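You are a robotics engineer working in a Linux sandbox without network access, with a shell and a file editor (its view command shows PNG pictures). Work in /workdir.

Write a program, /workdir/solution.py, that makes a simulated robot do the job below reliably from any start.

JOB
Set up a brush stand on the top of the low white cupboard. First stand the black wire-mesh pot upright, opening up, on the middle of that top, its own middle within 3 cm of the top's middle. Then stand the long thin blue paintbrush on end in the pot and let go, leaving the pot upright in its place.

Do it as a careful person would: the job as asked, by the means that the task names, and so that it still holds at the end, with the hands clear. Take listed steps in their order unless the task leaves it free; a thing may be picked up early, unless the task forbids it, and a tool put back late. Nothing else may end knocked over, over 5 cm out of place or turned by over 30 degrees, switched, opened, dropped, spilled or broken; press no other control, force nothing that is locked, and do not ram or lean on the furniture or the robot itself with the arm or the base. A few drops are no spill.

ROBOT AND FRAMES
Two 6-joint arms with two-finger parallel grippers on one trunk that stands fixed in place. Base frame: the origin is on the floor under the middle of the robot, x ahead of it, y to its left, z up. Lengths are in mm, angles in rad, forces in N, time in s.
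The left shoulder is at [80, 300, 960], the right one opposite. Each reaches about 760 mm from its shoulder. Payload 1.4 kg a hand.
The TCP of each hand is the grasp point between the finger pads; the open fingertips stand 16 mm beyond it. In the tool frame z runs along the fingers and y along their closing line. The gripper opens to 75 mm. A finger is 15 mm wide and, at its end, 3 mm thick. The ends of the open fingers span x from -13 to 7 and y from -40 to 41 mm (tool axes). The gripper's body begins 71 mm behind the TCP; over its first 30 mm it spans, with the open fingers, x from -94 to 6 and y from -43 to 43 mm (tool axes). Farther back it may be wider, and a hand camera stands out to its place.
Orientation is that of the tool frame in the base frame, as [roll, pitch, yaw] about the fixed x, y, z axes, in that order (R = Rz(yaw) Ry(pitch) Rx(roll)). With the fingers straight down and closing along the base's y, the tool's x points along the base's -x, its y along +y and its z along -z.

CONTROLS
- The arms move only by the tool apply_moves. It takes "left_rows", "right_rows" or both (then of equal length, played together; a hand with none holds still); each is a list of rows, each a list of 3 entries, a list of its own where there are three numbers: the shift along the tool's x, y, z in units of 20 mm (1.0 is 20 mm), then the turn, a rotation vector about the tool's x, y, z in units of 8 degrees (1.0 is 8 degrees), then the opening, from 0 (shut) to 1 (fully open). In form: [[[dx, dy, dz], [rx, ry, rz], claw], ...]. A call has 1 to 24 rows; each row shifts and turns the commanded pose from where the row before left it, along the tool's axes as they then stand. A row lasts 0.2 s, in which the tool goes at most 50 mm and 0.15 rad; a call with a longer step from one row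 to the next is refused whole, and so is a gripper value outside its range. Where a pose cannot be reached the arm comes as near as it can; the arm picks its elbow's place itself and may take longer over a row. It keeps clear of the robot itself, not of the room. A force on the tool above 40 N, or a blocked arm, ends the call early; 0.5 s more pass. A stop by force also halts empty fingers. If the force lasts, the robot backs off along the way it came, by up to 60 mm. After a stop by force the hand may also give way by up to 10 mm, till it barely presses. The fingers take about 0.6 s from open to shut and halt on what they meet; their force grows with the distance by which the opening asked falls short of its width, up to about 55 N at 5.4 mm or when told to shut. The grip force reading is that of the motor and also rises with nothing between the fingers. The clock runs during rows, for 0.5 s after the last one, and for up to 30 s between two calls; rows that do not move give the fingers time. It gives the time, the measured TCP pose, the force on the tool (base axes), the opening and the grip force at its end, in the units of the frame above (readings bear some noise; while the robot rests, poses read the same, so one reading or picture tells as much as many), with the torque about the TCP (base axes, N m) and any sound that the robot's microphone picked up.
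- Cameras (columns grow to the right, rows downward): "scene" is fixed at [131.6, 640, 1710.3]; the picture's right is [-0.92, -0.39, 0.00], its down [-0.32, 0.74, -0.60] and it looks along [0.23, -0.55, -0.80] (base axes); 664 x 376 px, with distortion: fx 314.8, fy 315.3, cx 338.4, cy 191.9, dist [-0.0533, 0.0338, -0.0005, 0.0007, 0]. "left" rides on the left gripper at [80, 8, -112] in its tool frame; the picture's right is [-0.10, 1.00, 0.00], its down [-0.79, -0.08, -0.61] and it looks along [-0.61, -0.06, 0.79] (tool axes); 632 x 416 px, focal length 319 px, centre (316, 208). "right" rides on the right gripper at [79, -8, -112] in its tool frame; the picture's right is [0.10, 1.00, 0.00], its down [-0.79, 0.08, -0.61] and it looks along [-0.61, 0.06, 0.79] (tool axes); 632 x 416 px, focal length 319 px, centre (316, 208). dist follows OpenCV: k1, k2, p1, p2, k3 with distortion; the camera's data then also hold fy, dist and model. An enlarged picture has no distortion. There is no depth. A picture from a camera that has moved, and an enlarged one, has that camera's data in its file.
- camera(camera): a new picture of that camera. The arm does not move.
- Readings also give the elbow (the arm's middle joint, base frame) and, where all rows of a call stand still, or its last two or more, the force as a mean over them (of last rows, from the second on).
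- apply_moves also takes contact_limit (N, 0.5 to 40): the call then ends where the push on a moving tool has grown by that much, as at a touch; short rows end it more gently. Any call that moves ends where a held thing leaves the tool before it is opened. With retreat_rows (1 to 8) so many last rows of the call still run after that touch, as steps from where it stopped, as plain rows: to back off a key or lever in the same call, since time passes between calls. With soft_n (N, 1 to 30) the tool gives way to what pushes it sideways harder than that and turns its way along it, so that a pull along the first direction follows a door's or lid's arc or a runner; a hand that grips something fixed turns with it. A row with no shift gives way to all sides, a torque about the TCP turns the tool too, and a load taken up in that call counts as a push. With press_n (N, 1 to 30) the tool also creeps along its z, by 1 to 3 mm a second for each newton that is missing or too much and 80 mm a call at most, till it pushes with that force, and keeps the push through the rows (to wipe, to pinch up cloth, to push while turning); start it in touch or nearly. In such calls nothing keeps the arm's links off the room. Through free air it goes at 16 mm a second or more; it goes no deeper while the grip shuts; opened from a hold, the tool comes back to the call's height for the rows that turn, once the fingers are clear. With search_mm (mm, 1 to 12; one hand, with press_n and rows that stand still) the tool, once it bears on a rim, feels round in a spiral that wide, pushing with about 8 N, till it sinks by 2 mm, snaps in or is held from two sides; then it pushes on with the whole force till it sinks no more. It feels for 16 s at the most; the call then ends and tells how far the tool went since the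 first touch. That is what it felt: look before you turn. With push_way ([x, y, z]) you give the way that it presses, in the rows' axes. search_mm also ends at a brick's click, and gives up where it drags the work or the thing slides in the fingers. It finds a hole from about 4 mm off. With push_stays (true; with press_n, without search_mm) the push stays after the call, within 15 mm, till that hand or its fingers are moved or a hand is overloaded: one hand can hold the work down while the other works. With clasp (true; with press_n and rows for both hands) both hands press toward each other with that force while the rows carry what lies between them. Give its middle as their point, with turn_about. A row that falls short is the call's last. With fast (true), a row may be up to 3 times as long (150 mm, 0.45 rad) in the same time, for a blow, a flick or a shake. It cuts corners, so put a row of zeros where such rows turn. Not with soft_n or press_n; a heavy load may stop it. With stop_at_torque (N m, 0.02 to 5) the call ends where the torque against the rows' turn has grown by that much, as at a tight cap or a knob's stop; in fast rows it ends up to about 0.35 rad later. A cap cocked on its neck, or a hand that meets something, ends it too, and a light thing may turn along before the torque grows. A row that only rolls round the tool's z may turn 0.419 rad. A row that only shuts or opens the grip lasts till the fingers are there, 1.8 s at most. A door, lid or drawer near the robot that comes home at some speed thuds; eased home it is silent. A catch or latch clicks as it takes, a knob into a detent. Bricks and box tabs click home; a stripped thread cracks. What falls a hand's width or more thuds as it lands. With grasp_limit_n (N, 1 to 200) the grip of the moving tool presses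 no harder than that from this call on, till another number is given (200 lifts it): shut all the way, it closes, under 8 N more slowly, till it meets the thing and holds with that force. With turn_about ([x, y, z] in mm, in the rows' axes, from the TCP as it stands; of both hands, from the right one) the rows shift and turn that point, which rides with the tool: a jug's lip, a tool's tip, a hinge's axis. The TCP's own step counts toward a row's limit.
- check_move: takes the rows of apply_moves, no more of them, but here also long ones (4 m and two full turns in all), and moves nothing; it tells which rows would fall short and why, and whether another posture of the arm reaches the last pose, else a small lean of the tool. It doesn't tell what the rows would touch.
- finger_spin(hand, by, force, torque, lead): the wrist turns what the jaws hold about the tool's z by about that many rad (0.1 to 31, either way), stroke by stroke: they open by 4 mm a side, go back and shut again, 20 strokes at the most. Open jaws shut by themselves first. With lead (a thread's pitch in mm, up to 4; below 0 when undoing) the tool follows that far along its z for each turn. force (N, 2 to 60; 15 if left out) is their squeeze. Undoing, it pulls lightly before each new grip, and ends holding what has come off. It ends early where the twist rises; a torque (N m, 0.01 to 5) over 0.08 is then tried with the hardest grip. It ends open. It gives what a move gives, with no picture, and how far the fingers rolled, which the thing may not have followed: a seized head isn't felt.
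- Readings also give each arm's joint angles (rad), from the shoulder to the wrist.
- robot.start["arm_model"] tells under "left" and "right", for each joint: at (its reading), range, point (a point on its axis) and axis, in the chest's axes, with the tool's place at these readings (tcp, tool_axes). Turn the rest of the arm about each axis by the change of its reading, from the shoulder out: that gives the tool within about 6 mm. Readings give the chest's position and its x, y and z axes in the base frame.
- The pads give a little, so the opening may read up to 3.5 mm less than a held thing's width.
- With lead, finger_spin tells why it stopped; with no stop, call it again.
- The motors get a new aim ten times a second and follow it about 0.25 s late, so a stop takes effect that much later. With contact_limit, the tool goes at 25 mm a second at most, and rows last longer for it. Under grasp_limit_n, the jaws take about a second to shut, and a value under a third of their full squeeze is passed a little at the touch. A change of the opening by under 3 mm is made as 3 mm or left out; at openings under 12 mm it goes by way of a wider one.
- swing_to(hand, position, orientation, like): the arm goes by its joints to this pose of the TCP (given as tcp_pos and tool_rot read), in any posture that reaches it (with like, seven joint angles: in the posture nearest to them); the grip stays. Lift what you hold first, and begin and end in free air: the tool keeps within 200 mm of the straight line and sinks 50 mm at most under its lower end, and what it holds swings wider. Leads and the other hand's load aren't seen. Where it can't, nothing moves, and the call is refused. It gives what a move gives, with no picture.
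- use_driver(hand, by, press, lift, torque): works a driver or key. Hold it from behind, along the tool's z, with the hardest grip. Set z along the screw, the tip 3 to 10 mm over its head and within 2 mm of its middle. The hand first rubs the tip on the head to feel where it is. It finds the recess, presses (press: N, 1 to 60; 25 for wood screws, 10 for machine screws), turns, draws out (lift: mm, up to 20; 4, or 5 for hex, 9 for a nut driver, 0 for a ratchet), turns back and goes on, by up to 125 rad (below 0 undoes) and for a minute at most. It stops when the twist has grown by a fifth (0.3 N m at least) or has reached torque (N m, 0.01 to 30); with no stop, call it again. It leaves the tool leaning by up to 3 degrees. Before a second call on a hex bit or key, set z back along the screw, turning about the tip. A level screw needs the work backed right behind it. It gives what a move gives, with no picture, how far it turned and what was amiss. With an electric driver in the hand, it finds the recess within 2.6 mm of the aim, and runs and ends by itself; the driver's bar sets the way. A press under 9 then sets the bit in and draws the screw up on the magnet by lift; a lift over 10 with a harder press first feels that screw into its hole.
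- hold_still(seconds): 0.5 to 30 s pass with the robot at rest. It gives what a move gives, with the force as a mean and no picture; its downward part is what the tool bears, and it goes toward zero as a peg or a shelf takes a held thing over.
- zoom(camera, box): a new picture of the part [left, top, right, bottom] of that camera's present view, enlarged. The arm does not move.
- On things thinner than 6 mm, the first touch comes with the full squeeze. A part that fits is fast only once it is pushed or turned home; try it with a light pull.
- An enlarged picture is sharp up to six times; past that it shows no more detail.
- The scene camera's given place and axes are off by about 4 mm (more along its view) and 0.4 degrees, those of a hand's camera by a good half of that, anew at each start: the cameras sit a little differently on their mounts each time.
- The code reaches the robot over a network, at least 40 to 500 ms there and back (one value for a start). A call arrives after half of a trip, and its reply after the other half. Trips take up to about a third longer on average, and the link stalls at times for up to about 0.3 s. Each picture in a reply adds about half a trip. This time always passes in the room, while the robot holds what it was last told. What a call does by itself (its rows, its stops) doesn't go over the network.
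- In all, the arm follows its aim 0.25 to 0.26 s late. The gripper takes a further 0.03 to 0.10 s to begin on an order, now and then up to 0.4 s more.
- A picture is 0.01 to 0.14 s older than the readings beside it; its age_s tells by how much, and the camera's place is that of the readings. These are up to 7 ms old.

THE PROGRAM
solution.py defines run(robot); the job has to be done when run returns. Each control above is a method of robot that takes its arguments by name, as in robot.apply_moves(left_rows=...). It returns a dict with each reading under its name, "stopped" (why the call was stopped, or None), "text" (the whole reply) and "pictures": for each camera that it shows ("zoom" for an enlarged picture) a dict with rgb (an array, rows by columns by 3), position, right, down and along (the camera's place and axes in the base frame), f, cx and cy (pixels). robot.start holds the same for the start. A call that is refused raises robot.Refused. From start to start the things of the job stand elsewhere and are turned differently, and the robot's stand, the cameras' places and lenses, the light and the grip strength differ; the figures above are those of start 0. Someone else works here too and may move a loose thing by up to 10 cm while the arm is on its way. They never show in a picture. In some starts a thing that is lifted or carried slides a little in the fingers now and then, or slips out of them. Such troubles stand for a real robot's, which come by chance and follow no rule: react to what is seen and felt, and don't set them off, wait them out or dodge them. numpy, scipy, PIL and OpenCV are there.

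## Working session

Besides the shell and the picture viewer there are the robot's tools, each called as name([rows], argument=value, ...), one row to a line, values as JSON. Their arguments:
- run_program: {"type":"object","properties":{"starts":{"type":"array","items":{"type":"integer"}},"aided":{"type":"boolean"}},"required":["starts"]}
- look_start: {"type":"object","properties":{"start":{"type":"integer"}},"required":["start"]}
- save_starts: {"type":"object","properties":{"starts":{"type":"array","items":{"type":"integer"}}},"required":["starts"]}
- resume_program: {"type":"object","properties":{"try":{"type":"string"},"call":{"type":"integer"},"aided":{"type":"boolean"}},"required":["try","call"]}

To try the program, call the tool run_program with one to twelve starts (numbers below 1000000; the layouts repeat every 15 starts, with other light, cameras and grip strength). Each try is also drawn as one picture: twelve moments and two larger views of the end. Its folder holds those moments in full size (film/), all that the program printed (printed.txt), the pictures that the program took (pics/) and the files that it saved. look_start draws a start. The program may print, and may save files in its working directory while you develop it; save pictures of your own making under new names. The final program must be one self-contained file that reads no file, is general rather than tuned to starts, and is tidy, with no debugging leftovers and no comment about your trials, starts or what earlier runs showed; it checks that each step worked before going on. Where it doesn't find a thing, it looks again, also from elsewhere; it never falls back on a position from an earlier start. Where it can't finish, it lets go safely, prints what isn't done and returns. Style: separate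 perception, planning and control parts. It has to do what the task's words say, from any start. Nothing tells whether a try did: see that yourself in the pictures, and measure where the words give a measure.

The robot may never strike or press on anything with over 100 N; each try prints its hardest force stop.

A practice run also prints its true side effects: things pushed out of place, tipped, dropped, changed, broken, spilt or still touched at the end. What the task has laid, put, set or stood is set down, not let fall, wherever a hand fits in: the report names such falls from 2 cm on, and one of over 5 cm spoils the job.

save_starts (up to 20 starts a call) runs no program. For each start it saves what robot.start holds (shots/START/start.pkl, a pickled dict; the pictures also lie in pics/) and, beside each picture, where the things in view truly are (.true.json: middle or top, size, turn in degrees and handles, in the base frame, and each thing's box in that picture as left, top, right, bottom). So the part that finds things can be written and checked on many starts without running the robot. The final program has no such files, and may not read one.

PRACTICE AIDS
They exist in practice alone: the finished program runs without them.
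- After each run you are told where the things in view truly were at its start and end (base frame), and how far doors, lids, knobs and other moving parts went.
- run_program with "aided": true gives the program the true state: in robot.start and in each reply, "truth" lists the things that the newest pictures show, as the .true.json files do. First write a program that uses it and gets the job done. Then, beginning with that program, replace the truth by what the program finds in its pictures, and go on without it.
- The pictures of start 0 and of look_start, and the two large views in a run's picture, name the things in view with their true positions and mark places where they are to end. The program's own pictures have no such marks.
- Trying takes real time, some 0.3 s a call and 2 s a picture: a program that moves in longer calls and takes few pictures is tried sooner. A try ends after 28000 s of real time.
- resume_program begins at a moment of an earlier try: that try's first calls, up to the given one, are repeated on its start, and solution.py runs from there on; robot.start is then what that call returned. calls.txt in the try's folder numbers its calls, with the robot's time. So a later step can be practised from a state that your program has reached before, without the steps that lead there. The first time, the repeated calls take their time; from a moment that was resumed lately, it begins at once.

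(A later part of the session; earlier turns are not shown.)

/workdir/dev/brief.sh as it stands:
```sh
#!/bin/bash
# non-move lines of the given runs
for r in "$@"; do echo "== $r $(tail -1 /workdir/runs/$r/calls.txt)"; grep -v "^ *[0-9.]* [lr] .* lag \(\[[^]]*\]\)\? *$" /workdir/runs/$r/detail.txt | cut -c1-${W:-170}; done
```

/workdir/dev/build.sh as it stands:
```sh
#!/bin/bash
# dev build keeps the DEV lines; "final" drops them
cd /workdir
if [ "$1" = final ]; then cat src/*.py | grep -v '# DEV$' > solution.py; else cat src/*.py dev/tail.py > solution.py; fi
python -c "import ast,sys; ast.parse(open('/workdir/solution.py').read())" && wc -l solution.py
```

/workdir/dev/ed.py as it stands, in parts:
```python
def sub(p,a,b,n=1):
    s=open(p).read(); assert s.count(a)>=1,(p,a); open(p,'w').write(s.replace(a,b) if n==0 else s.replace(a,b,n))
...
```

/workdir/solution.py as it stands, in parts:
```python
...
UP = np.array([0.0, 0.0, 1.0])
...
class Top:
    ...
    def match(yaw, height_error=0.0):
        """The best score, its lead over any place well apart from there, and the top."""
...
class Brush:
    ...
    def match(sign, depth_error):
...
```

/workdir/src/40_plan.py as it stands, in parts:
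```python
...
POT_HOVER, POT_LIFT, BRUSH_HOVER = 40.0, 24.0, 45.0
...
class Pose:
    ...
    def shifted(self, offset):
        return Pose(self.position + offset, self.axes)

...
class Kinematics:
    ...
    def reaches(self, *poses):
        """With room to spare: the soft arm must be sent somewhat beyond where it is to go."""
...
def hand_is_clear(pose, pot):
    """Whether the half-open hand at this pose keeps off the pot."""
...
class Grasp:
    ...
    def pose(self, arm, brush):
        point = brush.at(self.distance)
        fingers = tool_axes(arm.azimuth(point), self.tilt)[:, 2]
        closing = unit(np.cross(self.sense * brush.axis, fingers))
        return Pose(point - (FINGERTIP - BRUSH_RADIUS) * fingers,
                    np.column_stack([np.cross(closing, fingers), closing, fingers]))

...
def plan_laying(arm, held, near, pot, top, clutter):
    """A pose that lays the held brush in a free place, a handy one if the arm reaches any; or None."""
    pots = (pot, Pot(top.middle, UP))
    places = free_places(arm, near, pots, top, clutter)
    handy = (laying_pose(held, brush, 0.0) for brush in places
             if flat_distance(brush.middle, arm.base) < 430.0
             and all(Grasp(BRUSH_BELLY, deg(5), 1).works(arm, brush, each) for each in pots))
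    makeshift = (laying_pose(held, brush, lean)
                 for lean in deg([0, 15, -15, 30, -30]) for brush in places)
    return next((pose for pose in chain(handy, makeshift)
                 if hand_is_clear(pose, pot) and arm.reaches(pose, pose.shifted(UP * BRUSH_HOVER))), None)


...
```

View /workdir/runs/021_start302/film.png

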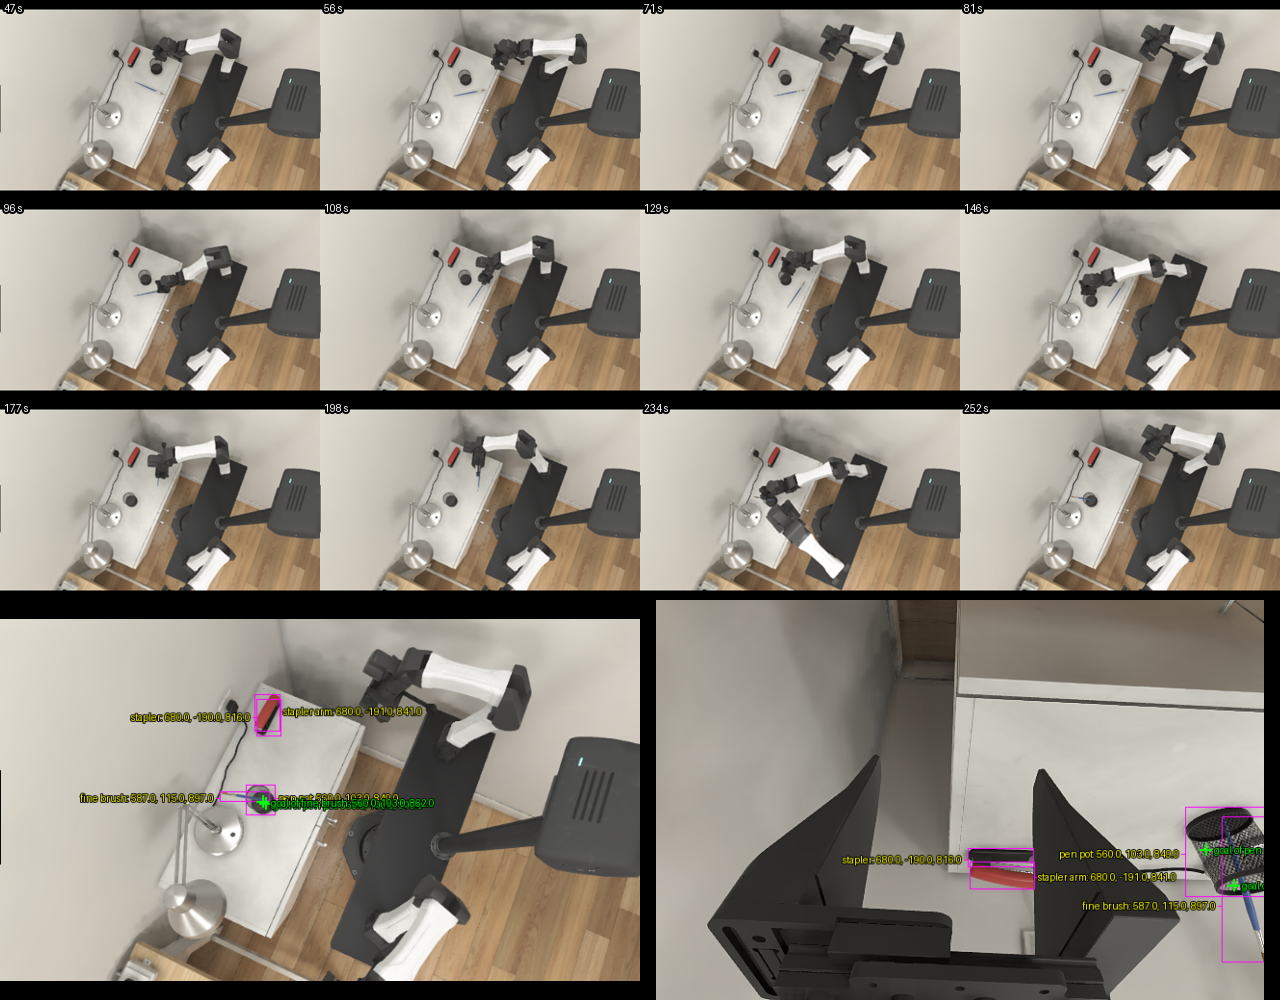

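```bash
cd /workdir && W=150 dev/brief.sh 021_start302; dev/build.sh
```

```text
== 021_start302 152 251.5 s apply_moves
   top [580.  96. 800.] 0.0 0.64 0.201
   pot [545.8 -74.  822.3] [-0. -0.] [1.0, 1.0, 0.64]
   pot [527.4 -88.  785.5] [2.5 2.7] [0.99, 0.99, 1.0]
   pot [543.8 -72.7 822.1] [-0.5  0.3] [1.0, 0.53, 1.0]
   scene [ -31.3 -174.2    0. ] offset [-21.3  -9.9  -0. ]
The pot is 177 mm from the middle of the top.
   brush [485.6  -3.6 804.5] [-0.81 -0.58 -0.  ] 0.969 [139  18] depth 0.0
   grasp Grasp(distance=175.0, tilt=np.float64(0.6981317007977318), sense=-1) False
   brush [472.8 -13.1 804.5] [-0.81 -0.58 -0.  ] 0.83 [86 17] depth 0.0
   brush [470.1 -14.  804.5] [-0.81 -0.58 -0.  ] 0.82 [84 28] depth 0.0
   pot [526.5 -88.3 783.8] [3.8 3.3] [1.0, 1.0, 0.99]
   pot [543.7 -72.8 822.1] [-0.5  0.3] [1.0, 1.0, 0.53]
   scene [ -31.3 -174.2    0. ] offset [-22.2 -10.1  -0. ]
The pot is 177 mm from the middle of the top.
   brush [438.4 -12.6 804.5] [-0.15 -0.99 -0.  ] 0.972 [142  18] depth 0.0
   rim [529.9 -87.4 789.9] [3.4 3.3] [0.42, 0.68, 0.71, 0.99, 0.34, 0.51, 0.99, 0.99, 0.99, 0.99, 0.99, 0.99, 0.99]
   pot [557.   85.4 787.3] [2.7 3.5] [0.97, 0.97, 0.97]
   pot [566.8 102.3 826.5] [-0.9  0.3] [1.0, 0.61, 1.0]
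   scene [-6.7  3.9  0. ] offset [-16.4 -14.5  -0. ]
The pot is 8 mm from the middle of the top.
   brush [438.4 -12.8 804.5] [-0.15 -0.99 -0.  ] 0.972 [141  18] depth 0.0
   grasp Grasp(distance=120.0, tilt=np.float64(0.08726646259971647), sense=-1) False
   brush [429.6 -15.8 804.5] [-0.13 -0.99 -0.  ] 0.982 [155   0] depth 0.0
   brush [429.7 -15.2 804.5] [-0.12 -0.99 -0.  ] 0.981 [154   0] depth 0.0
   brush [ 474.8 -144.4  804.5] [ 0.34 -0.94  0.  ] 0.979 [142  16] depth 0.0
   grasp Grasp(distance=np.float64(140.0), tilt=np.float64(0.0), sense=1) True
   brush [ 453.3 -145.4  804.5] [ 0.37 -0.93  0.  ] 0.994 [85 26] depth 0.0
   brush [ 452.2 -143.1  804.5] [ 0.37 -0.93  0.  ] 0.994 [93 25] depth 0.0
   pot [562.1 102.7 803.4] [-3.3  1. ] [1.0, 1.0, 1.0]
   brush [ 568.3  100.9 1030.4] [-0.06 -0.05  1.  ] 0.941 [148  26] depth 2.0
   held [139.3   2.   32.5] [-0.97 -0.   -0.25]
   pot [562.1 102.8 803.2] [-3.2  0.9] [1.0, 1.0, 1.0]
   brush [ 579.7  104.5 1020.9] [0.13 0.1  0.99] 0.964 [150  26] depth 2.0
   held [145.5   2.   37.6] [-0.97 -0.   -0.26]
   pot [556.2  87.  786.8] [2.7 3.3] [0.97, 0.97, 0.97]
   pot [562.4 103.  803.5] [-3.7  1.1] [0.98, 0.98, 0.98]
   inside [[24.5, 11.5], [-31.6, -17.0]]
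   pot [567.1 102.6 825.8] [-0.8  0.3] [0.98, 0.61, 0.98]
   scene [-6.5  4.2  0. ] offset [-17.3 -13.3  -0. ]
The pot is 8 mm from the middle of the top.
Done: the pot stands on the middle of the top with the brush in it.
1422 solution.py
```

run_program(starts=[301,302,400,401,402,403,404,405,406,407,408,409])

```text
start 301: the program ran to its end; ended at 154 s after 71 calls; force stops 0; side effects: none; picture: runs/022_start301/film.png
truly, at the start (base frame, mm): pen pot middle [570.0, 14.0, 849.0], turned 106.0 degrees; craft cupboard top top [565.0, 100.0, 800.0], turned -90.0 degrees; fine brush middle [429.0, -48.0, 805.0], turned -58.0 degrees; desk lamp switch middle [601.0, 244.0, 822.0], slid to -0.0 (shut 0.0, open 2.0); desk lamp middle [590.0, 329.0, 1028.0], turned -140.0 degrees; stapler arm middle [680.0, -191.0, 841.0], turned to -0.0 degrees (shut 0.0, open 9.0); stapler middle [680.0, -190.0, 816.0], turned -90.0 degrees; desk lamp plug middle [758.0, -120.0, 950.0], turned -90.0 degrees; left craft cupboard door middle [354.0, 299.0, 441.0], turned to 0.0 degrees (shut 0.0, open 108.0); desk lamp cord middle [730.0, -10.0, 821.0]
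truly, at the end (base frame, mm): pen pot middle [562.0, 103.0, 849.0], turned 120.0 degrees; craft cupboard top top [565.0, 100.0, 800.0], turned -90.0 degrees; fine brush middle [585.0, 121.0, 897.0], turned 35.0 degrees; stapler arm middle [680.0, -191.0, 841.0], turned to -0.0 degrees (shut 0.0, open 9.0); stapler middle [680.0, -190.0, 816.0], turned -90.0 degrees
truly, parts that move: desk lamp switch slides from 0 (shut) to 2 (open) mm: -0 at the start, -0 to -0 on the way, -0 at the end; stapler arm turns from 0 (shut) to 9 (open) degrees: -0 at the start, -0 to -0 on the way, -0 at the end; left craft cupboard door turns from 0 (shut) to 108 (open) degrees: 0 at the start, 0 to 0 on the way, 0 at the end; right craft cupboard door turns from 0 (shut) to 108 (open) degrees: 0 at the start, 0 to 0 on the way, 0 at the end
The pot is 86 mm from the middle of the top.
The pot is 5 mm from the middle of the top.
The pot is 5 mm from the middle of the top.
Done: the pot stands on the middle of the top with the brush in it.

start 302: the program ran to its end; ended at 201 s after 122 calls; force stops 0; side effects: none; picture: runs/022_start302/film.png
truly, at the start (base frame, mm): pen pot middle [504.0, -170.0, 849.0], turned 142.0 degrees; craft cupboard top top [565.0, 100.0, 800.0], turned -90.0 degrees; fine brush middle [486.0, -30.0, 805.0], turned 179.0 degrees; desk lamp switch middle [601.0, 244.0, 822.0], slid to -0.0 (shut 0.0, open 2.0); desk lamp middle [590.0, 329.0, 1028.0], turned -140.0 degrees; stapler arm middle [680.0, -191.0, 841.0], turned to -0.0 degrees (shut 0.0, open 9.0); stapler middle [680.0, -190.0, 816.0], turned -90.0 degrees; desk lamp plug middle [758.0, -120.0, 950.0], turned -90.0 degrees; left craft cupboard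 door middle [354.0, 299.0, 441.0], turned to 0.0 degrees (shut 0.0, open 108.0); desk lamp cord middle [730.0, -10.0, 821.0]
truly, at the end (base frame, mm): pen pot middle [552.0, 95.0, 849.0], turned 175.0 degrees; craft cupboard top top [565.0, 100.0, 800.0], turned -90.0 degrees; fine brush middle [576.0, 112.0, 897.0], turned 35.0 degrees; stapler arm middle [680.0, -191.0, 841.0], turned to -0.0 degrees (shut 0.0, open 9.0); stapler middle [680.0, -190.0, 816.0], turned -90.0 degrees
truly, parts that move: desk lamp switch slides from 0 (shut) to 2 (open) mm: -0 at the start, -0 to -0 on the way, -0 at the end; stapler arm turns from 0 (shut) to 9 (open) degrees: -0 at the start, -0 to -0 on the way, -0 at the end; left craft cupboard door turns from 0 (shut) to 108 (open) degrees: 0 at the start, 0 to 0 on the way, 0 at the end; right craft cupboard door turns from 0 (shut) to 108 (open) degrees: 0 at the start, 0 to 0 on the way, 0 at the end
The pot is 276 mm from the middle of the top.
  50.6 r go<lift<move_pot to [516, -211, 909] err [0, 0, 0] Fz 1 w 0.2 lag [0.1, -0.6, -0.7, 0.7, 0.0, 0.1] ['stopped in row 3 (right hand): the held thing left the tool; the commanded pose is now the measured one']
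Setback: the right arm was stopped: stopped in row 3 (right hand): the held thing left the tool; the commanded pose is now the measured one.
The pot is 280 mm from the middle of the top.
The pot is 13 mm from the middle of the top.
The pot is 15 mm from the middle of the top.
Done: the pot stands on the middle of the top with the brush in it.

start 400: the program ran to its end; ended at 137 s after 78 calls; force stops 0; side effects: none; picture: runs/022_start400/film.png
truly, at the start (base frame, mm): pen pot middle [443.0, -181.0, 849.0], turned -98.0 degrees; craft cupboard top top [515.0, 50.0, 800.0], turned -90.0 degrees; fine brush middle [354.0, -239.0, 805.0], turned -89.0 degrees; stapler arm middle [630.0, -241.0, 841.0], turned to -0.0 degrees (shut 0.0, open 9.0); stapler middle [630.0, -240.0, 816.0], turned -90.0 degrees; desk lamp middle [540.0, 279.0, 1028.0], turned -140.0 degrees; desk lamp switch middle [551.0, 194.0, 822.0], slid to -0.0 (shut 0.0, open 2.0); desk lamp plug middle [708.0, -170.0, 950.0], turned -90.0 degrees; desk lamp cord middle [680.0, -60.0, 821.0]; left craft cupboard door middle [304.0, 249.0, 441.0], turned to 0.0 degrees (shut 0.0, open 108.0)
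truly, at the end (base frame, mm): pen pot middle [510.0, 51.0, 849.0], turned -67.0 degrees; craft cupboard top top [515.0, 50.0, 800.0], turned -90.0 degrees; fine brush middle [531.0, 72.0, 897.0], turned 35.0 degrees; stapler arm middle [630.0, -241.0, 841.0], turned to -0.0 degrees (shut 0.0, open 9.0); stapler middle [630.0, -240.0, 816.0], turned -90.0 degrees; desk lamp plug middle [708.0, -170.0, 950.0], turned -90.0 degrees
truly, parts that move: stapler arm turns from 0 (shut) to 9 (open) degrees: -0 at the start, -0 to -0 on the way, -0 at the end; desk lamp switch slides from 0 (shut) to 2 (open) mm: -0 at the start, -0 to -0 on the way, -0 at the end; left craft cupboard door turns from 0 (shut) to 108 (open) degrees: 0 at the start, 0 to 0 on the way, 0 at the end; right craft cupboard door turns from 0 (shut) to 108 (open) degrees: 0 at the start, 0 to 0 on the way, 0 at the end
The pot is 240 mm from the middle of the top.
Setback: the pot is no longer where it was.
The pot is 228 mm from the middle of the top.
The pot is 5 mm from the middle of the top.
The pot is 5 mm from the middle of the top.
Done: the pot stands on the middle of the top with the brush in it.

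start 401: the program ran to its end; ended at 194 s after 94 calls; force stops 0; side effects: none; picture: runs/022_start401/film.png
truly, at the start (base frame, mm): pen pot middle [520.0, 16.0, 849.0], turned 150.0 degrees; craft cupboard top top [465.0, 150.0, 800.0], turned -90.0 degrees; fine brush middle [353.0, -63.0, 805.0], turned -105.0 degrees; desk lamp switch middle [501.0, 294.0, 822.0], slid to -0.0 (shut 0.0, open 2.0); desk lamp middle [490.0, 379.0, 1028.0], turned -140.0 degrees; stapler middle [580.0, -140.0, 816.0], turned -90.0 degrees; stapler arm middle [580.0, -141.0, 841.0], turned to -0.0 degrees (shut 0.0, open 9.0); desk lamp plug middle [658.0, -70.0, 950.0], turned -90.0 degrees; desk lamp cord middle [630.0, 40.0, 821.0]
truly, at the end (base frame, mm): pen pot middle [466.0, 155.0, 849.0], turned 165.0 degrees; craft cupboard top top [465.0, 150.0, 800.0], turned -90.0 degrees; fine brush middle [481.0, 180.0, 897.0], turned 58.0 degrees; stapler arm middle [580.0, -141.0, 841.0], turned to -0.0 degrees (shut 0.0, open 9.0); stapler middle [580.0, -140.0, 816.0], turned -90.0 degrees; desk lamp plug middle [658.0, -70.0, 950.0], turned -90.0 degrees; desk lamp middle [490.0, 379.0, 1028.0], turned -140.0 degrees
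truly, parts that move: desk lamp switch slides from 0 (shut) to 2 (open) mm: -0 at the start, -0 to -0 on the way, -0 at the end; stapler arm turns from 0 (shut) to 9 (open) degrees: -0 at the start, -0 to -0 on the way, -0 at the end; right craft cupboard door turns from 0 (shut) to 108 (open) degrees: 0 at the start, 0 to 0 on the way, 0 at the end
The pot is 146 mm from the middle of the top.
The pot is 4 mm from the middle of the top.
The pot is 4 mm from the middle of the top.
Done: the pot stands on the middle of the top with the brush in it.

start 402: the program ran to its end; ended at 137 s after 73 calls; force stops 0; side effects: none; picture: runs/022_start402/film.png
truly, at the start (base frame, mm): pen pot middle [467.0, 30.0, 849.0], turned -3.0 degrees; fine brush middle [365.0, -146.0, 805.0], turned 110.0 degrees; desk lamp switch middle [551.0, 294.0, 822.0], slid to -0.0 (shut 0.0, open 2.0); desk lamp middle [540.0, 379.0, 1028.0], turned -140.0 degrees; stapler middle [630.0, -140.0, 816.0], turned -90.0 degrees; stapler arm middle [630.0, -141.0, 841.0], turned to -0.0 degrees (shut 0.0, open 9.0); desk lamp plug middle [708.0, -70.0, 950.0], turned -90.0 degrees; desk lamp cord middle [680.0, 40.0, 821.0]
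truly, at the end (base frame, mm): pen pot middle [520.0, 157.0, 849.0], turned -1.0 degrees; craft cupboard top top [515.0, 150.0, 800.0], turned -90.0 degrees; fine brush middle [536.0, 182.0, 897.0], turned 53.0 degrees; stapler arm middle [630.0, -141.0, 841.0], turned to -0.0 degrees (shut 0.0, open 9.0); stapler middle [630.0, -140.0, 816.0], turned -90.0 degrees
truly, parts that move: desk lamp switch slides from 0 (shut) to 2 (open) mm: -0 at the start, -0 to -0 on the way, -0 at the end; stapler arm turns from 0 (shut) to 9 (open) degrees: -0 at the start, -0 to -0 on the way, -0 at the end; right craft cupboard door turns from 0 (shut) to 108 (open) degrees: 0 at the start, 0 to 0 on the way, 0 at the end
The pot is 130 mm from the middle of the top.
The pot is 10 mm from the middle of the top.
The pot is 11 mm from the middle of the top.
Done: the pot stands on the middle of the top with the brush in it.

start 403: the program ran to its end; ended at 129 s after 67 calls; force stops 0; side effects: none; picture: runs/022_start403/film.png
truly, at the start (base frame, mm): pen pot middle [591.0, -85.0, 849.0], turned -173.0 degrees; craft cupboard top top [515.0, 50.0, 800.0], turned -90.0 degrees; fine brush middle [369.0, -167.0, 805.0], turned -87.0 degrees; stapler arm middle [630.0, -241.0, 841.0], turned to -0.0 degrees (shut 0.0, open 9.0); stapler middle [630.0, -240.0, 816.0], turned -90.0 degrees; desk lamp middle [540.0, 279.0, 1028.0], turned -140.0 degrees; desk lamp plug middle [708.0, -170.0, 950.0], turned -90.0 degrees; desk lamp cord middle [680.0, -60.0, 821.0]; left craft cupboard door middle [304.0, 249.0, 441.0], turned to 0.0 degrees (shut 0.0, open 108.0)
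truly, at the end (base frame, mm): pen pot middle [516.0, 45.0, 849.0], turned -156.0 degrees; craft cupboard top top [515.0, 50.0, 800.0], turned -90.0 degrees; fine brush middle [534.0, 69.0, 897.0], turned 47.0 degrees; stapler arm middle [630.0, -241.0, 841.0], turned to -0.0 degrees (shut 0.0, open 9.0); stapler middle [630.0, -240.0, 816.0], turned -90.0 degrees; desk lamp plug middle [708.0, -170.0, 950.0], turned -90.0 degrees
truly, parts that move: stapler arm turns from 0 (shut) to 9 (open) degrees: -0 at the start, -0 to -0 on the way, -0 at the end; left craft cupboard door turns from 0 (shut) to 108 (open) degrees: 0 at the start, 0 to 0 on the way, 0 at the end; desk lamp switch slides from 0 (shut) to 2 (open) mm: -0 at the start, -0 to -0 on the way, -0 at the end; right craft cupboard door turns from 0 (shut) to 108 (open) degrees: 0 at the start, 0 to 0 on the way, 0 at the end
The pot is 155 mm from the middle of the top.
The pot is 4 mm from the middle of the top.
The pot is 3 mm from the middle of the top.
Done: the pot stands on the middle of the top with the brush in it.

start 404: the program ran to its end; ended at 175 s after 101 calls; force stops 0; side effects: none; picture: runs/022_start404/film.png
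truly, at the start (base frame, mm): pen pot middle [465.0, -137.0, 849.0], turned 17.0 degrees; craft cupboard top top [465.0, 150.0, 800.0], turned -90.0 degrees; fine brush middle [366.0, -22.0, 805.0], turned -87.0 degrees; desk lamp switch middle [501.0, 294.0, 822.0], slid to -0.0 (shut 0.0, open 2.0); desk lamp middle [490.0, 379.0, 1028.0], turned -140.0 degrees; stapler middle [580.0, -140.0, 816.0], turned -90.0 degrees; stapler arm middle [580.0, -141.0, 841.0], turned to -0.0 degrees (shut 0.0, open 9.0); desk lamp plug middle [658.0, -70.0, 950.0], turned -90.0 degrees; desk lamp cord middle [630.0, 40.0, 821.0]
truly, at the end (base frame, mm): pen pot middle [463.0, 147.0, 849.0], turned 49.0 degrees; craft cupboard top top [465.0, 150.0, 800.0], turned -90.0 degrees; fine brush middle [483.0, 170.0, 897.0], turned 45.0 degrees; stapler arm middle [580.0, -141.0, 841.0], turned to -0.0 degrees (shut 0.0, open 9.0); stapler middle [580.0, -140.0, 816.0], turned -90.0 degrees; desk lamp plug middle [658.0, -70.0, 950.0], turned -90.0 degrees; desk lamp middle [490.0, 379.0, 1028.0], turned -140.0 degrees
truly, parts that move: desk lamp switch slides from 0 (shut) to 2 (open) mm: -0 at the start, -0 to -0 on the way, -0 at the end; stapler arm turns from 0 (shut) to 9 (open) degrees: -0 at the start, -0 to -0 on the way, -0 at the end; right craft cupboard door turns from 0 (shut) to 108 (open) degrees: 0 at the start, 0 to 0 on the way, 0 at the end
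The pot is 289 mm from the middle of the top.
The pot is 6 mm from the middle of the top.
The pot is 6 mm from the middle of the top.
Done: the pot stands on the middle of the top with the brush in it.

start 405: the program ran to its end; ended at 128 s after 74 calls; force stops 0; side effects: none; picture: runs/022_start405/film.png
truly, at the start (base frame, mm): pen pot middle [548.0, -107.0, 849.0], turned -81.0 degrees; craft cupboard top top [515.0, 100.0, 800.0], turned -90.0 degrees; fine brush middle [488.0, -37.0, 805.0], turned 1.0 degrees; desk lamp switch middle [551.0, 244.0, 822.0], slid to -0.0 (shut 0.0, open 2.0); desk lamp middle [540.0, 329.0, 1028.0], turned -140.0 degrees; stapler arm middle [630.0, -191.0, 841.0], turned to -0.0 degrees (shut 0.0, open 9.0); stapler middle [630.0, -190.0, 816.0], turned -90.0 degrees; desk lamp plug middle [708.0, -120.0, 950.0], turned -90.0 degrees; desk lamp cord middle [680.0, -10.0, 821.0]
truly, at the end (base frame, mm): pen pot middle [516.0, 97.0, 849.0], turned -61.0 degrees; craft cupboard top top [515.0, 100.0, 800.0], turned -90.0 degrees; fine brush middle [535.0, 120.0, 897.0], turned 47.0 degrees; stapler arm middle [630.0, -191.0, 841.0], turned to -0.0 degrees (shut 0.0, open 9.0); stapler middle [630.0, -190.0, 816.0], turned -90.0 degrees; desk lamp plug middle [708.0, -120.0, 950.0], turned -90.0 degrees
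truly, parts that move: desk lamp switch slides from 0 (shut) to 2 (open) mm: -0 at the start, -0 to -0 on the way, -0 at the end; stapler arm turns from 0 (shut) to 9 (open) degrees: -0 at the start, -0 to -0 on the way, -0 at the end; right craft cupboard door turns from 0 (shut) to 108 (open) degrees: 0 at the start, 0 to 0 on the way, 0 at the end
The pot is 211 mm from the middle of the top.
The pot is 4 mm from the middle of the top.
The pot is 4 mm from the middle of the top.
Done: the pot stands on the middle of the top with the brush in it.

start 406: the program ran to its end; ended at 147 s after 72 calls; force stops 0; side effects: none; picture: runs/022_start406/film.png
truly, at the start (base frame, mm): pen pot middle [570.0, 14.0, 849.0], turned 106.0 degrees; craft cupboard top top [565.0, 100.0, 800.0], turned -90.0 degrees; fine brush middle [429.0, -48.0, 805.0], turned -58.0 degrees; desk lamp switch middle [601.0, 244.0, 822.0], slid to -0.0 (shut 0.0, open 2.0); desk lamp middle [590.0, 329.0, 1028.0], turned -140.0 degrees; stapler arm middle [680.0, -191.0, 841.0], turned to -0.0 degrees (shut 0.0, open 9.0); stapler middle [680.0, -190.0, 816.0], turned -90.0 degrees; desk lamp plug middle [758.0, -120.0, 950.0], turned -90.0 degrees; left craft cupboard door middle [354.0, 299.0, 441.0], turned to 0.0 degrees (shut 0.0, open 108.0); desk lamp cord middle [730.0, -10.0, 821.0]
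truly, at the end (base frame, mm): pen pot middle [560.0, 98.0, 849.0], turned 117.0 degrees; craft cupboard top top [565.0, 100.0, 800.0], turned -90.0 degrees; fine brush middle [583.0, 116.0, 897.0], turned 33.0 degrees; stapler arm middle [680.0, -191.0, 841.0], turned to -0.0 degrees (shut 0.0, open 9.0); stapler middle [680.0, -190.0, 816.0], turned -90.0 degrees
truly, parts that move: desk lamp switch slides from 0 (shut) to 2 (open) mm: -0 at the start, -0 to -0 on the way, -0 at the end; stapler arm turns from 0 (shut) to 9 (open) degrees: -0 at the start, -0 to -0 on the way, -0 at the end; left craft cupboard door turns from 0 (shut) to 108 (open) degrees: 0 at the start, 0 to 0 on the way, 0 at the end; right craft cupboard door turns from 0 (shut) to 108 (open) degrees: 0 at the start, 0 to 0 on the way, 0 at the end
The pot is 84 mm from the middle of the top.
The pot is 4 mm from the middle of the top.
The pot is 4 mm from the middle of the top.
Done: the pot stands on the middle of the top with the brush in it.

start 407: the program ran to its end; ended at 163 s after 94 calls; force stops 0; side effects: none; picture: runs/022_start407/film.png
truly, at the start (base frame, mm): pen pot middle [504.0, -170.0, 849.0], turned 142.0 degrees; craft cupboard top top [565.0, 100.0, 800.0], turned -90.0 degrees; fine brush middle [486.0, -30.0, 805.0], turned 179.0 degrees; desk lamp switch middle [601.0, 244.0, 822.0], slid to -0.0 (shut 0.0, open 2.0); desk lamp middle [590.0, 329.0, 1028.0], turned -140.0 degrees; stapler arm middle [680.0, -191.0, 841.0], turned to -0.0 degrees (shut 0.0, open 9.0); stapler middle [680.0, -190.0, 816.0], turned -90.0 degrees; desk lamp plug middle [758.0, -120.0, 950.0], turned -90.0 degrees; left craft cupboard door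 middle [354.0, 299.0, 441.0], turned to 0.0 degrees (shut 0.0, open 108.0); desk lamp cord middle [730.0, -10.0, 821.0]
truly, at the end (base frame, mm): pen pot middle [558.0, 104.0, 849.0], turned 175.0 degrees; craft cupboard top top [565.0, 100.0, 800.0], turned -90.0 degrees; fine brush middle [585.0, 115.0, 896.0], turned 25.0 degrees; stapler arm middle [680.0, -191.0, 841.0], turned to -0.0 degrees (shut 0.0, open 9.0); stapler middle [680.0, -190.0, 816.0], turned -90.0 degrees
truly, parts that move: desk lamp switch slides from 0 (shut) to 2 (open) mm: -0 at the start, -0 to -0 on the way, -0 at the end; stapler arm turns from 0 (shut) to 9 (open) degrees: -0 at the start, -0 to -0 on the way, -0 at the end; left craft cupboard door turns from 0 (shut) to 108 (open) degrees: 0 at the start, 0 to 0 on the way, 0 at the end; right craft cupboard door turns from 0 (shut) to 108 (open) degrees: 0 at the start, 0 to 0 on the way, 0 at the end
The pot is 275 mm from the middle of the top.
The pot is 10 mm from the middle of the top.
The pot is 10 mm from the middle of the top.
Done: the pot stands on the middle of the top with the brush in it.

start 408: the program ran to its end; ended at 147 s after 83 calls; force stops 0; side effects: none; picture: runs/022_start408/film.png
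truly, at the start (base frame, mm): pen pot middle [460.0, -141.0, 849.0], turned 171.0 degrees; craft cupboard top top [515.0, 100.0, 800.0], turned -90.0 degrees; fine brush middle [388.0, -13.0, 805.0], turned 154.0 degrees; desk lamp middle [540.0, 329.0, 1028.0], turned -140.0 degrees; desk lamp switch middle [551.0, 244.0, 822.0], slid to -0.0 (shut 0.0, open 2.0); stapler arm middle [630.0, -191.0, 841.0], turned to -0.0 degrees (shut 0.0, open 9.0); stapler middle [630.0, -190.0, 816.0], turned -90.0 degrees; desk lamp plug middle [708.0, -120.0, 950.0], turned -90.0 degrees; desk lamp cord middle [680.0, -10.0, 821.0]
truly, at the end (base frame, mm): pen pot middle [509.0, 94.0, 849.0], turned -166.0 degrees; craft cupboard top top [515.0, 100.0, 800.0], turned -90.0 degrees; fine brush middle [532.0, 113.0, 897.0], turned 43.0 degrees; stapler arm middle [630.0, -191.0, 841.0], turned to -0.0 degrees (shut 0.0, open 9.0); stapler middle [630.0, -190.0, 816.0], turned -90.0 degrees; desk lamp plug middle [708.0, -120.0, 950.0], turned -90.0 degrees
truly, parts that move: desk lamp switch slides from 0 (shut) to 2 (open) mm: -0 at the start, -0 to -0 on the way, -0 at the end; stapler arm turns from 0 (shut) to 9 (open) degrees: -0 at the start, -0 to -0 on the way, -0 at the end; right craft cupboard door turns from 0 (shut) to 108 (open) degrees: 0 at the start, 0 to 0 on the way, 0 at the end
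The pot is 246 mm from the middle of the top.
Setback: the pot is no longer where it was.
The pot is 237 mm from the middle of the top.
The pot is 8 mm from the middle of the top.
The pot is 8 mm from the middle of the top.
Done: the pot stands on the middle of the top with the brush in it.

start 409: the program ran to its end; ended at 154 s after 90 calls; force stops 0; side effects: none; picture: runs/022_start409/film.png
truly, at the start (base frame, mm): pen pot middle [548.0, -108.0, 849.0], turned 4.0 degrees; craft cupboard top top [515.0, 100.0, 800.0], turned -90.0 degrees; fine brush middle [418.0, -211.0, 805.0], turned 177.0 degrees; desk lamp middle [540.0, 329.0, 1028.0], turned -140.0 degrees; desk lamp switch middle [551.0, 244.0, 822.0], slid to -0.0 (shut 0.0, open 2.0); stapler arm middle [630.0, -191.0, 841.0], turned to -0.0 degrees (shut 0.0, open 9.0); stapler middle [630.0, -190.0, 816.0], turned -90.0 degrees; desk lamp plug middle [708.0, -120.0, 950.0], turned -90.0 degrees; desk lamp cord middle [680.0, -10.0, 821.0]
truly, at the end (base frame, mm): pen pot middle [524.0, 103.0, 849.0], turned 9.0 degrees; craft cupboard top top [515.0, 100.0, 800.0], turned -90.0 degrees; fine brush middle [547.0, 121.0, 896.0], turned 40.0 degrees; stapler arm middle [630.0, -191.0, 841.0], turned to -0.0 degrees (shut 0.0, open 9.0); stapler middle [630.0, -190.0, 816.0], turned -90.0 degrees; desk lamp plug middle [708.0, -120.0, 950.0], turned -90.0 degrees
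truly, parts that move: desk lamp switch slides from 0 (shut) to 2 (open) mm: -0 at the start, -0 to -0 on the way, -0 at the end; stapler arm turns from 0 (shut) to 9 (open) degrees: -0 at the start, -0 to -0 on the way, -0 at the end; right craft cupboard door turns from 0 (shut) to 108 (open) degrees: 0 at the start, 0 to 0 on the way, 0 at the end
The pot is 210 mm from the middle of the top.
The pot is 9 mm from the middle of the top.
The pot is 9 mm from the middle of the top.
Done: the pot stands on the middle of the top with the brush in it.
```

```bash
cd /workdir && dev/build.sh final && cp solution.py dev/final_c.py && md5sum solution.py && awk 'length>105{print FILENAME": "FNR": "length}' solution.py; grep -n -i "DEV\|open(\|pickle\|truth\|start [0-9]\|imwrite" solution.py; grep -n "print(" solution.py; python -m pyflakes solution.py 2>&1 | head; python - <<'E'
import ast,re
s=open('/workdir/solution.py').read(); t=ast.parse(s)
names=[n.name for n in ast.walk(t) if isinstance(n,(ast.FunctionDef,ast.ClassDef))]
names+=[x.id for n in t.body if isinstance(n,ast.Assign) for g in n.targets for x in ast.walk(g) if isinstance(x,ast.Name)]
names+=[a.asname or a.name for n in t.body if isinstance(n,(ast.Import,ast.ImportFrom)) for a in n.names]
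print('used once only:',[n for n in set(names) if len(re.findall(r'\b'+n+r'\b',s))<2])
L=s.split('\n')
print('blank lines before top-level defs off:',[i+1 for i,l in enumerate(L) if re.match(r'(def|class|@dataclass)',l) and not L[i-1].startswith('@') and not (L[i-1]==L[i-2]=='')])
E
```

```text
1347 solution.py
328d21acf1c2bbf3fff0d925b74dd6c7  solution.py
solution.py: 756: 106
983:        print(f"The pot is {np.linalg.norm(shift):.0f} mm from the middle of the top.")
1337:            print(f"Setback: {setback}.")
1341:        print(f"The hands are not clear: {setback}.")
1343:        print("Not done: the pot does not stand on the middle of the top.")
1345:        print("Not done: the brush does not stand in the pot.")
1347:        print("Done: the pot stands on the middle of the top with the brush in it.")
python3.13: No module named pyflakes
used once only: ['run']
blank lines before top-level defs off: [207]
```

```bash
cd /workdir && python - <<'E'
exec(open('dev/ed.py').read())
sub('src/40_plan.py','''    return next((pose for pose in chain(handy, makeshift)
                 if hand_is_clear(pose, pot) and arm.reaches(pose, pose.shifted(UP * BRUSH_HOVER))), None)
''','''    for pose in chain(handy, makeshift):
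        if hand_is_clear(pose, pot) and arm.reaches(pose, pose.shifted(UP * BRUSH_HOVER)):
            return pose
    return None
''')
s=open('src/20_pot.py').read(); open('src/20_pot.py','w').write('\n'+s)
E
dev/build.sh final && cp solution.py dev/final_c.py && md5sum solution.py && awk 'length>105{print FNR": "length}' solution.py; sed -n 200,212p solution.py; python dev/t_plan.py | grep -c relay
```

```text
1350 solution.py
246513898c1187bfea96fc768bdf083f  solution.py

def find_clutter(views, top):
    """Places on the top that something darker stands on or hides, wherever they are not blanked."""
    places = top.grid(10.0)
    grey = np.fmax.reduce([view.sample(view.grey, view.project(places)) for view in views])
    return places[np.nan_to_num(grey, nan=np.inf) < 0.55 * np.nanmedian(grey)]


@dataclass
class Pot:
    """A pot by the middle of its foot and the direction from there to its mouth."""
    foot: np.ndarray
    axis: np.ndarray
5
```

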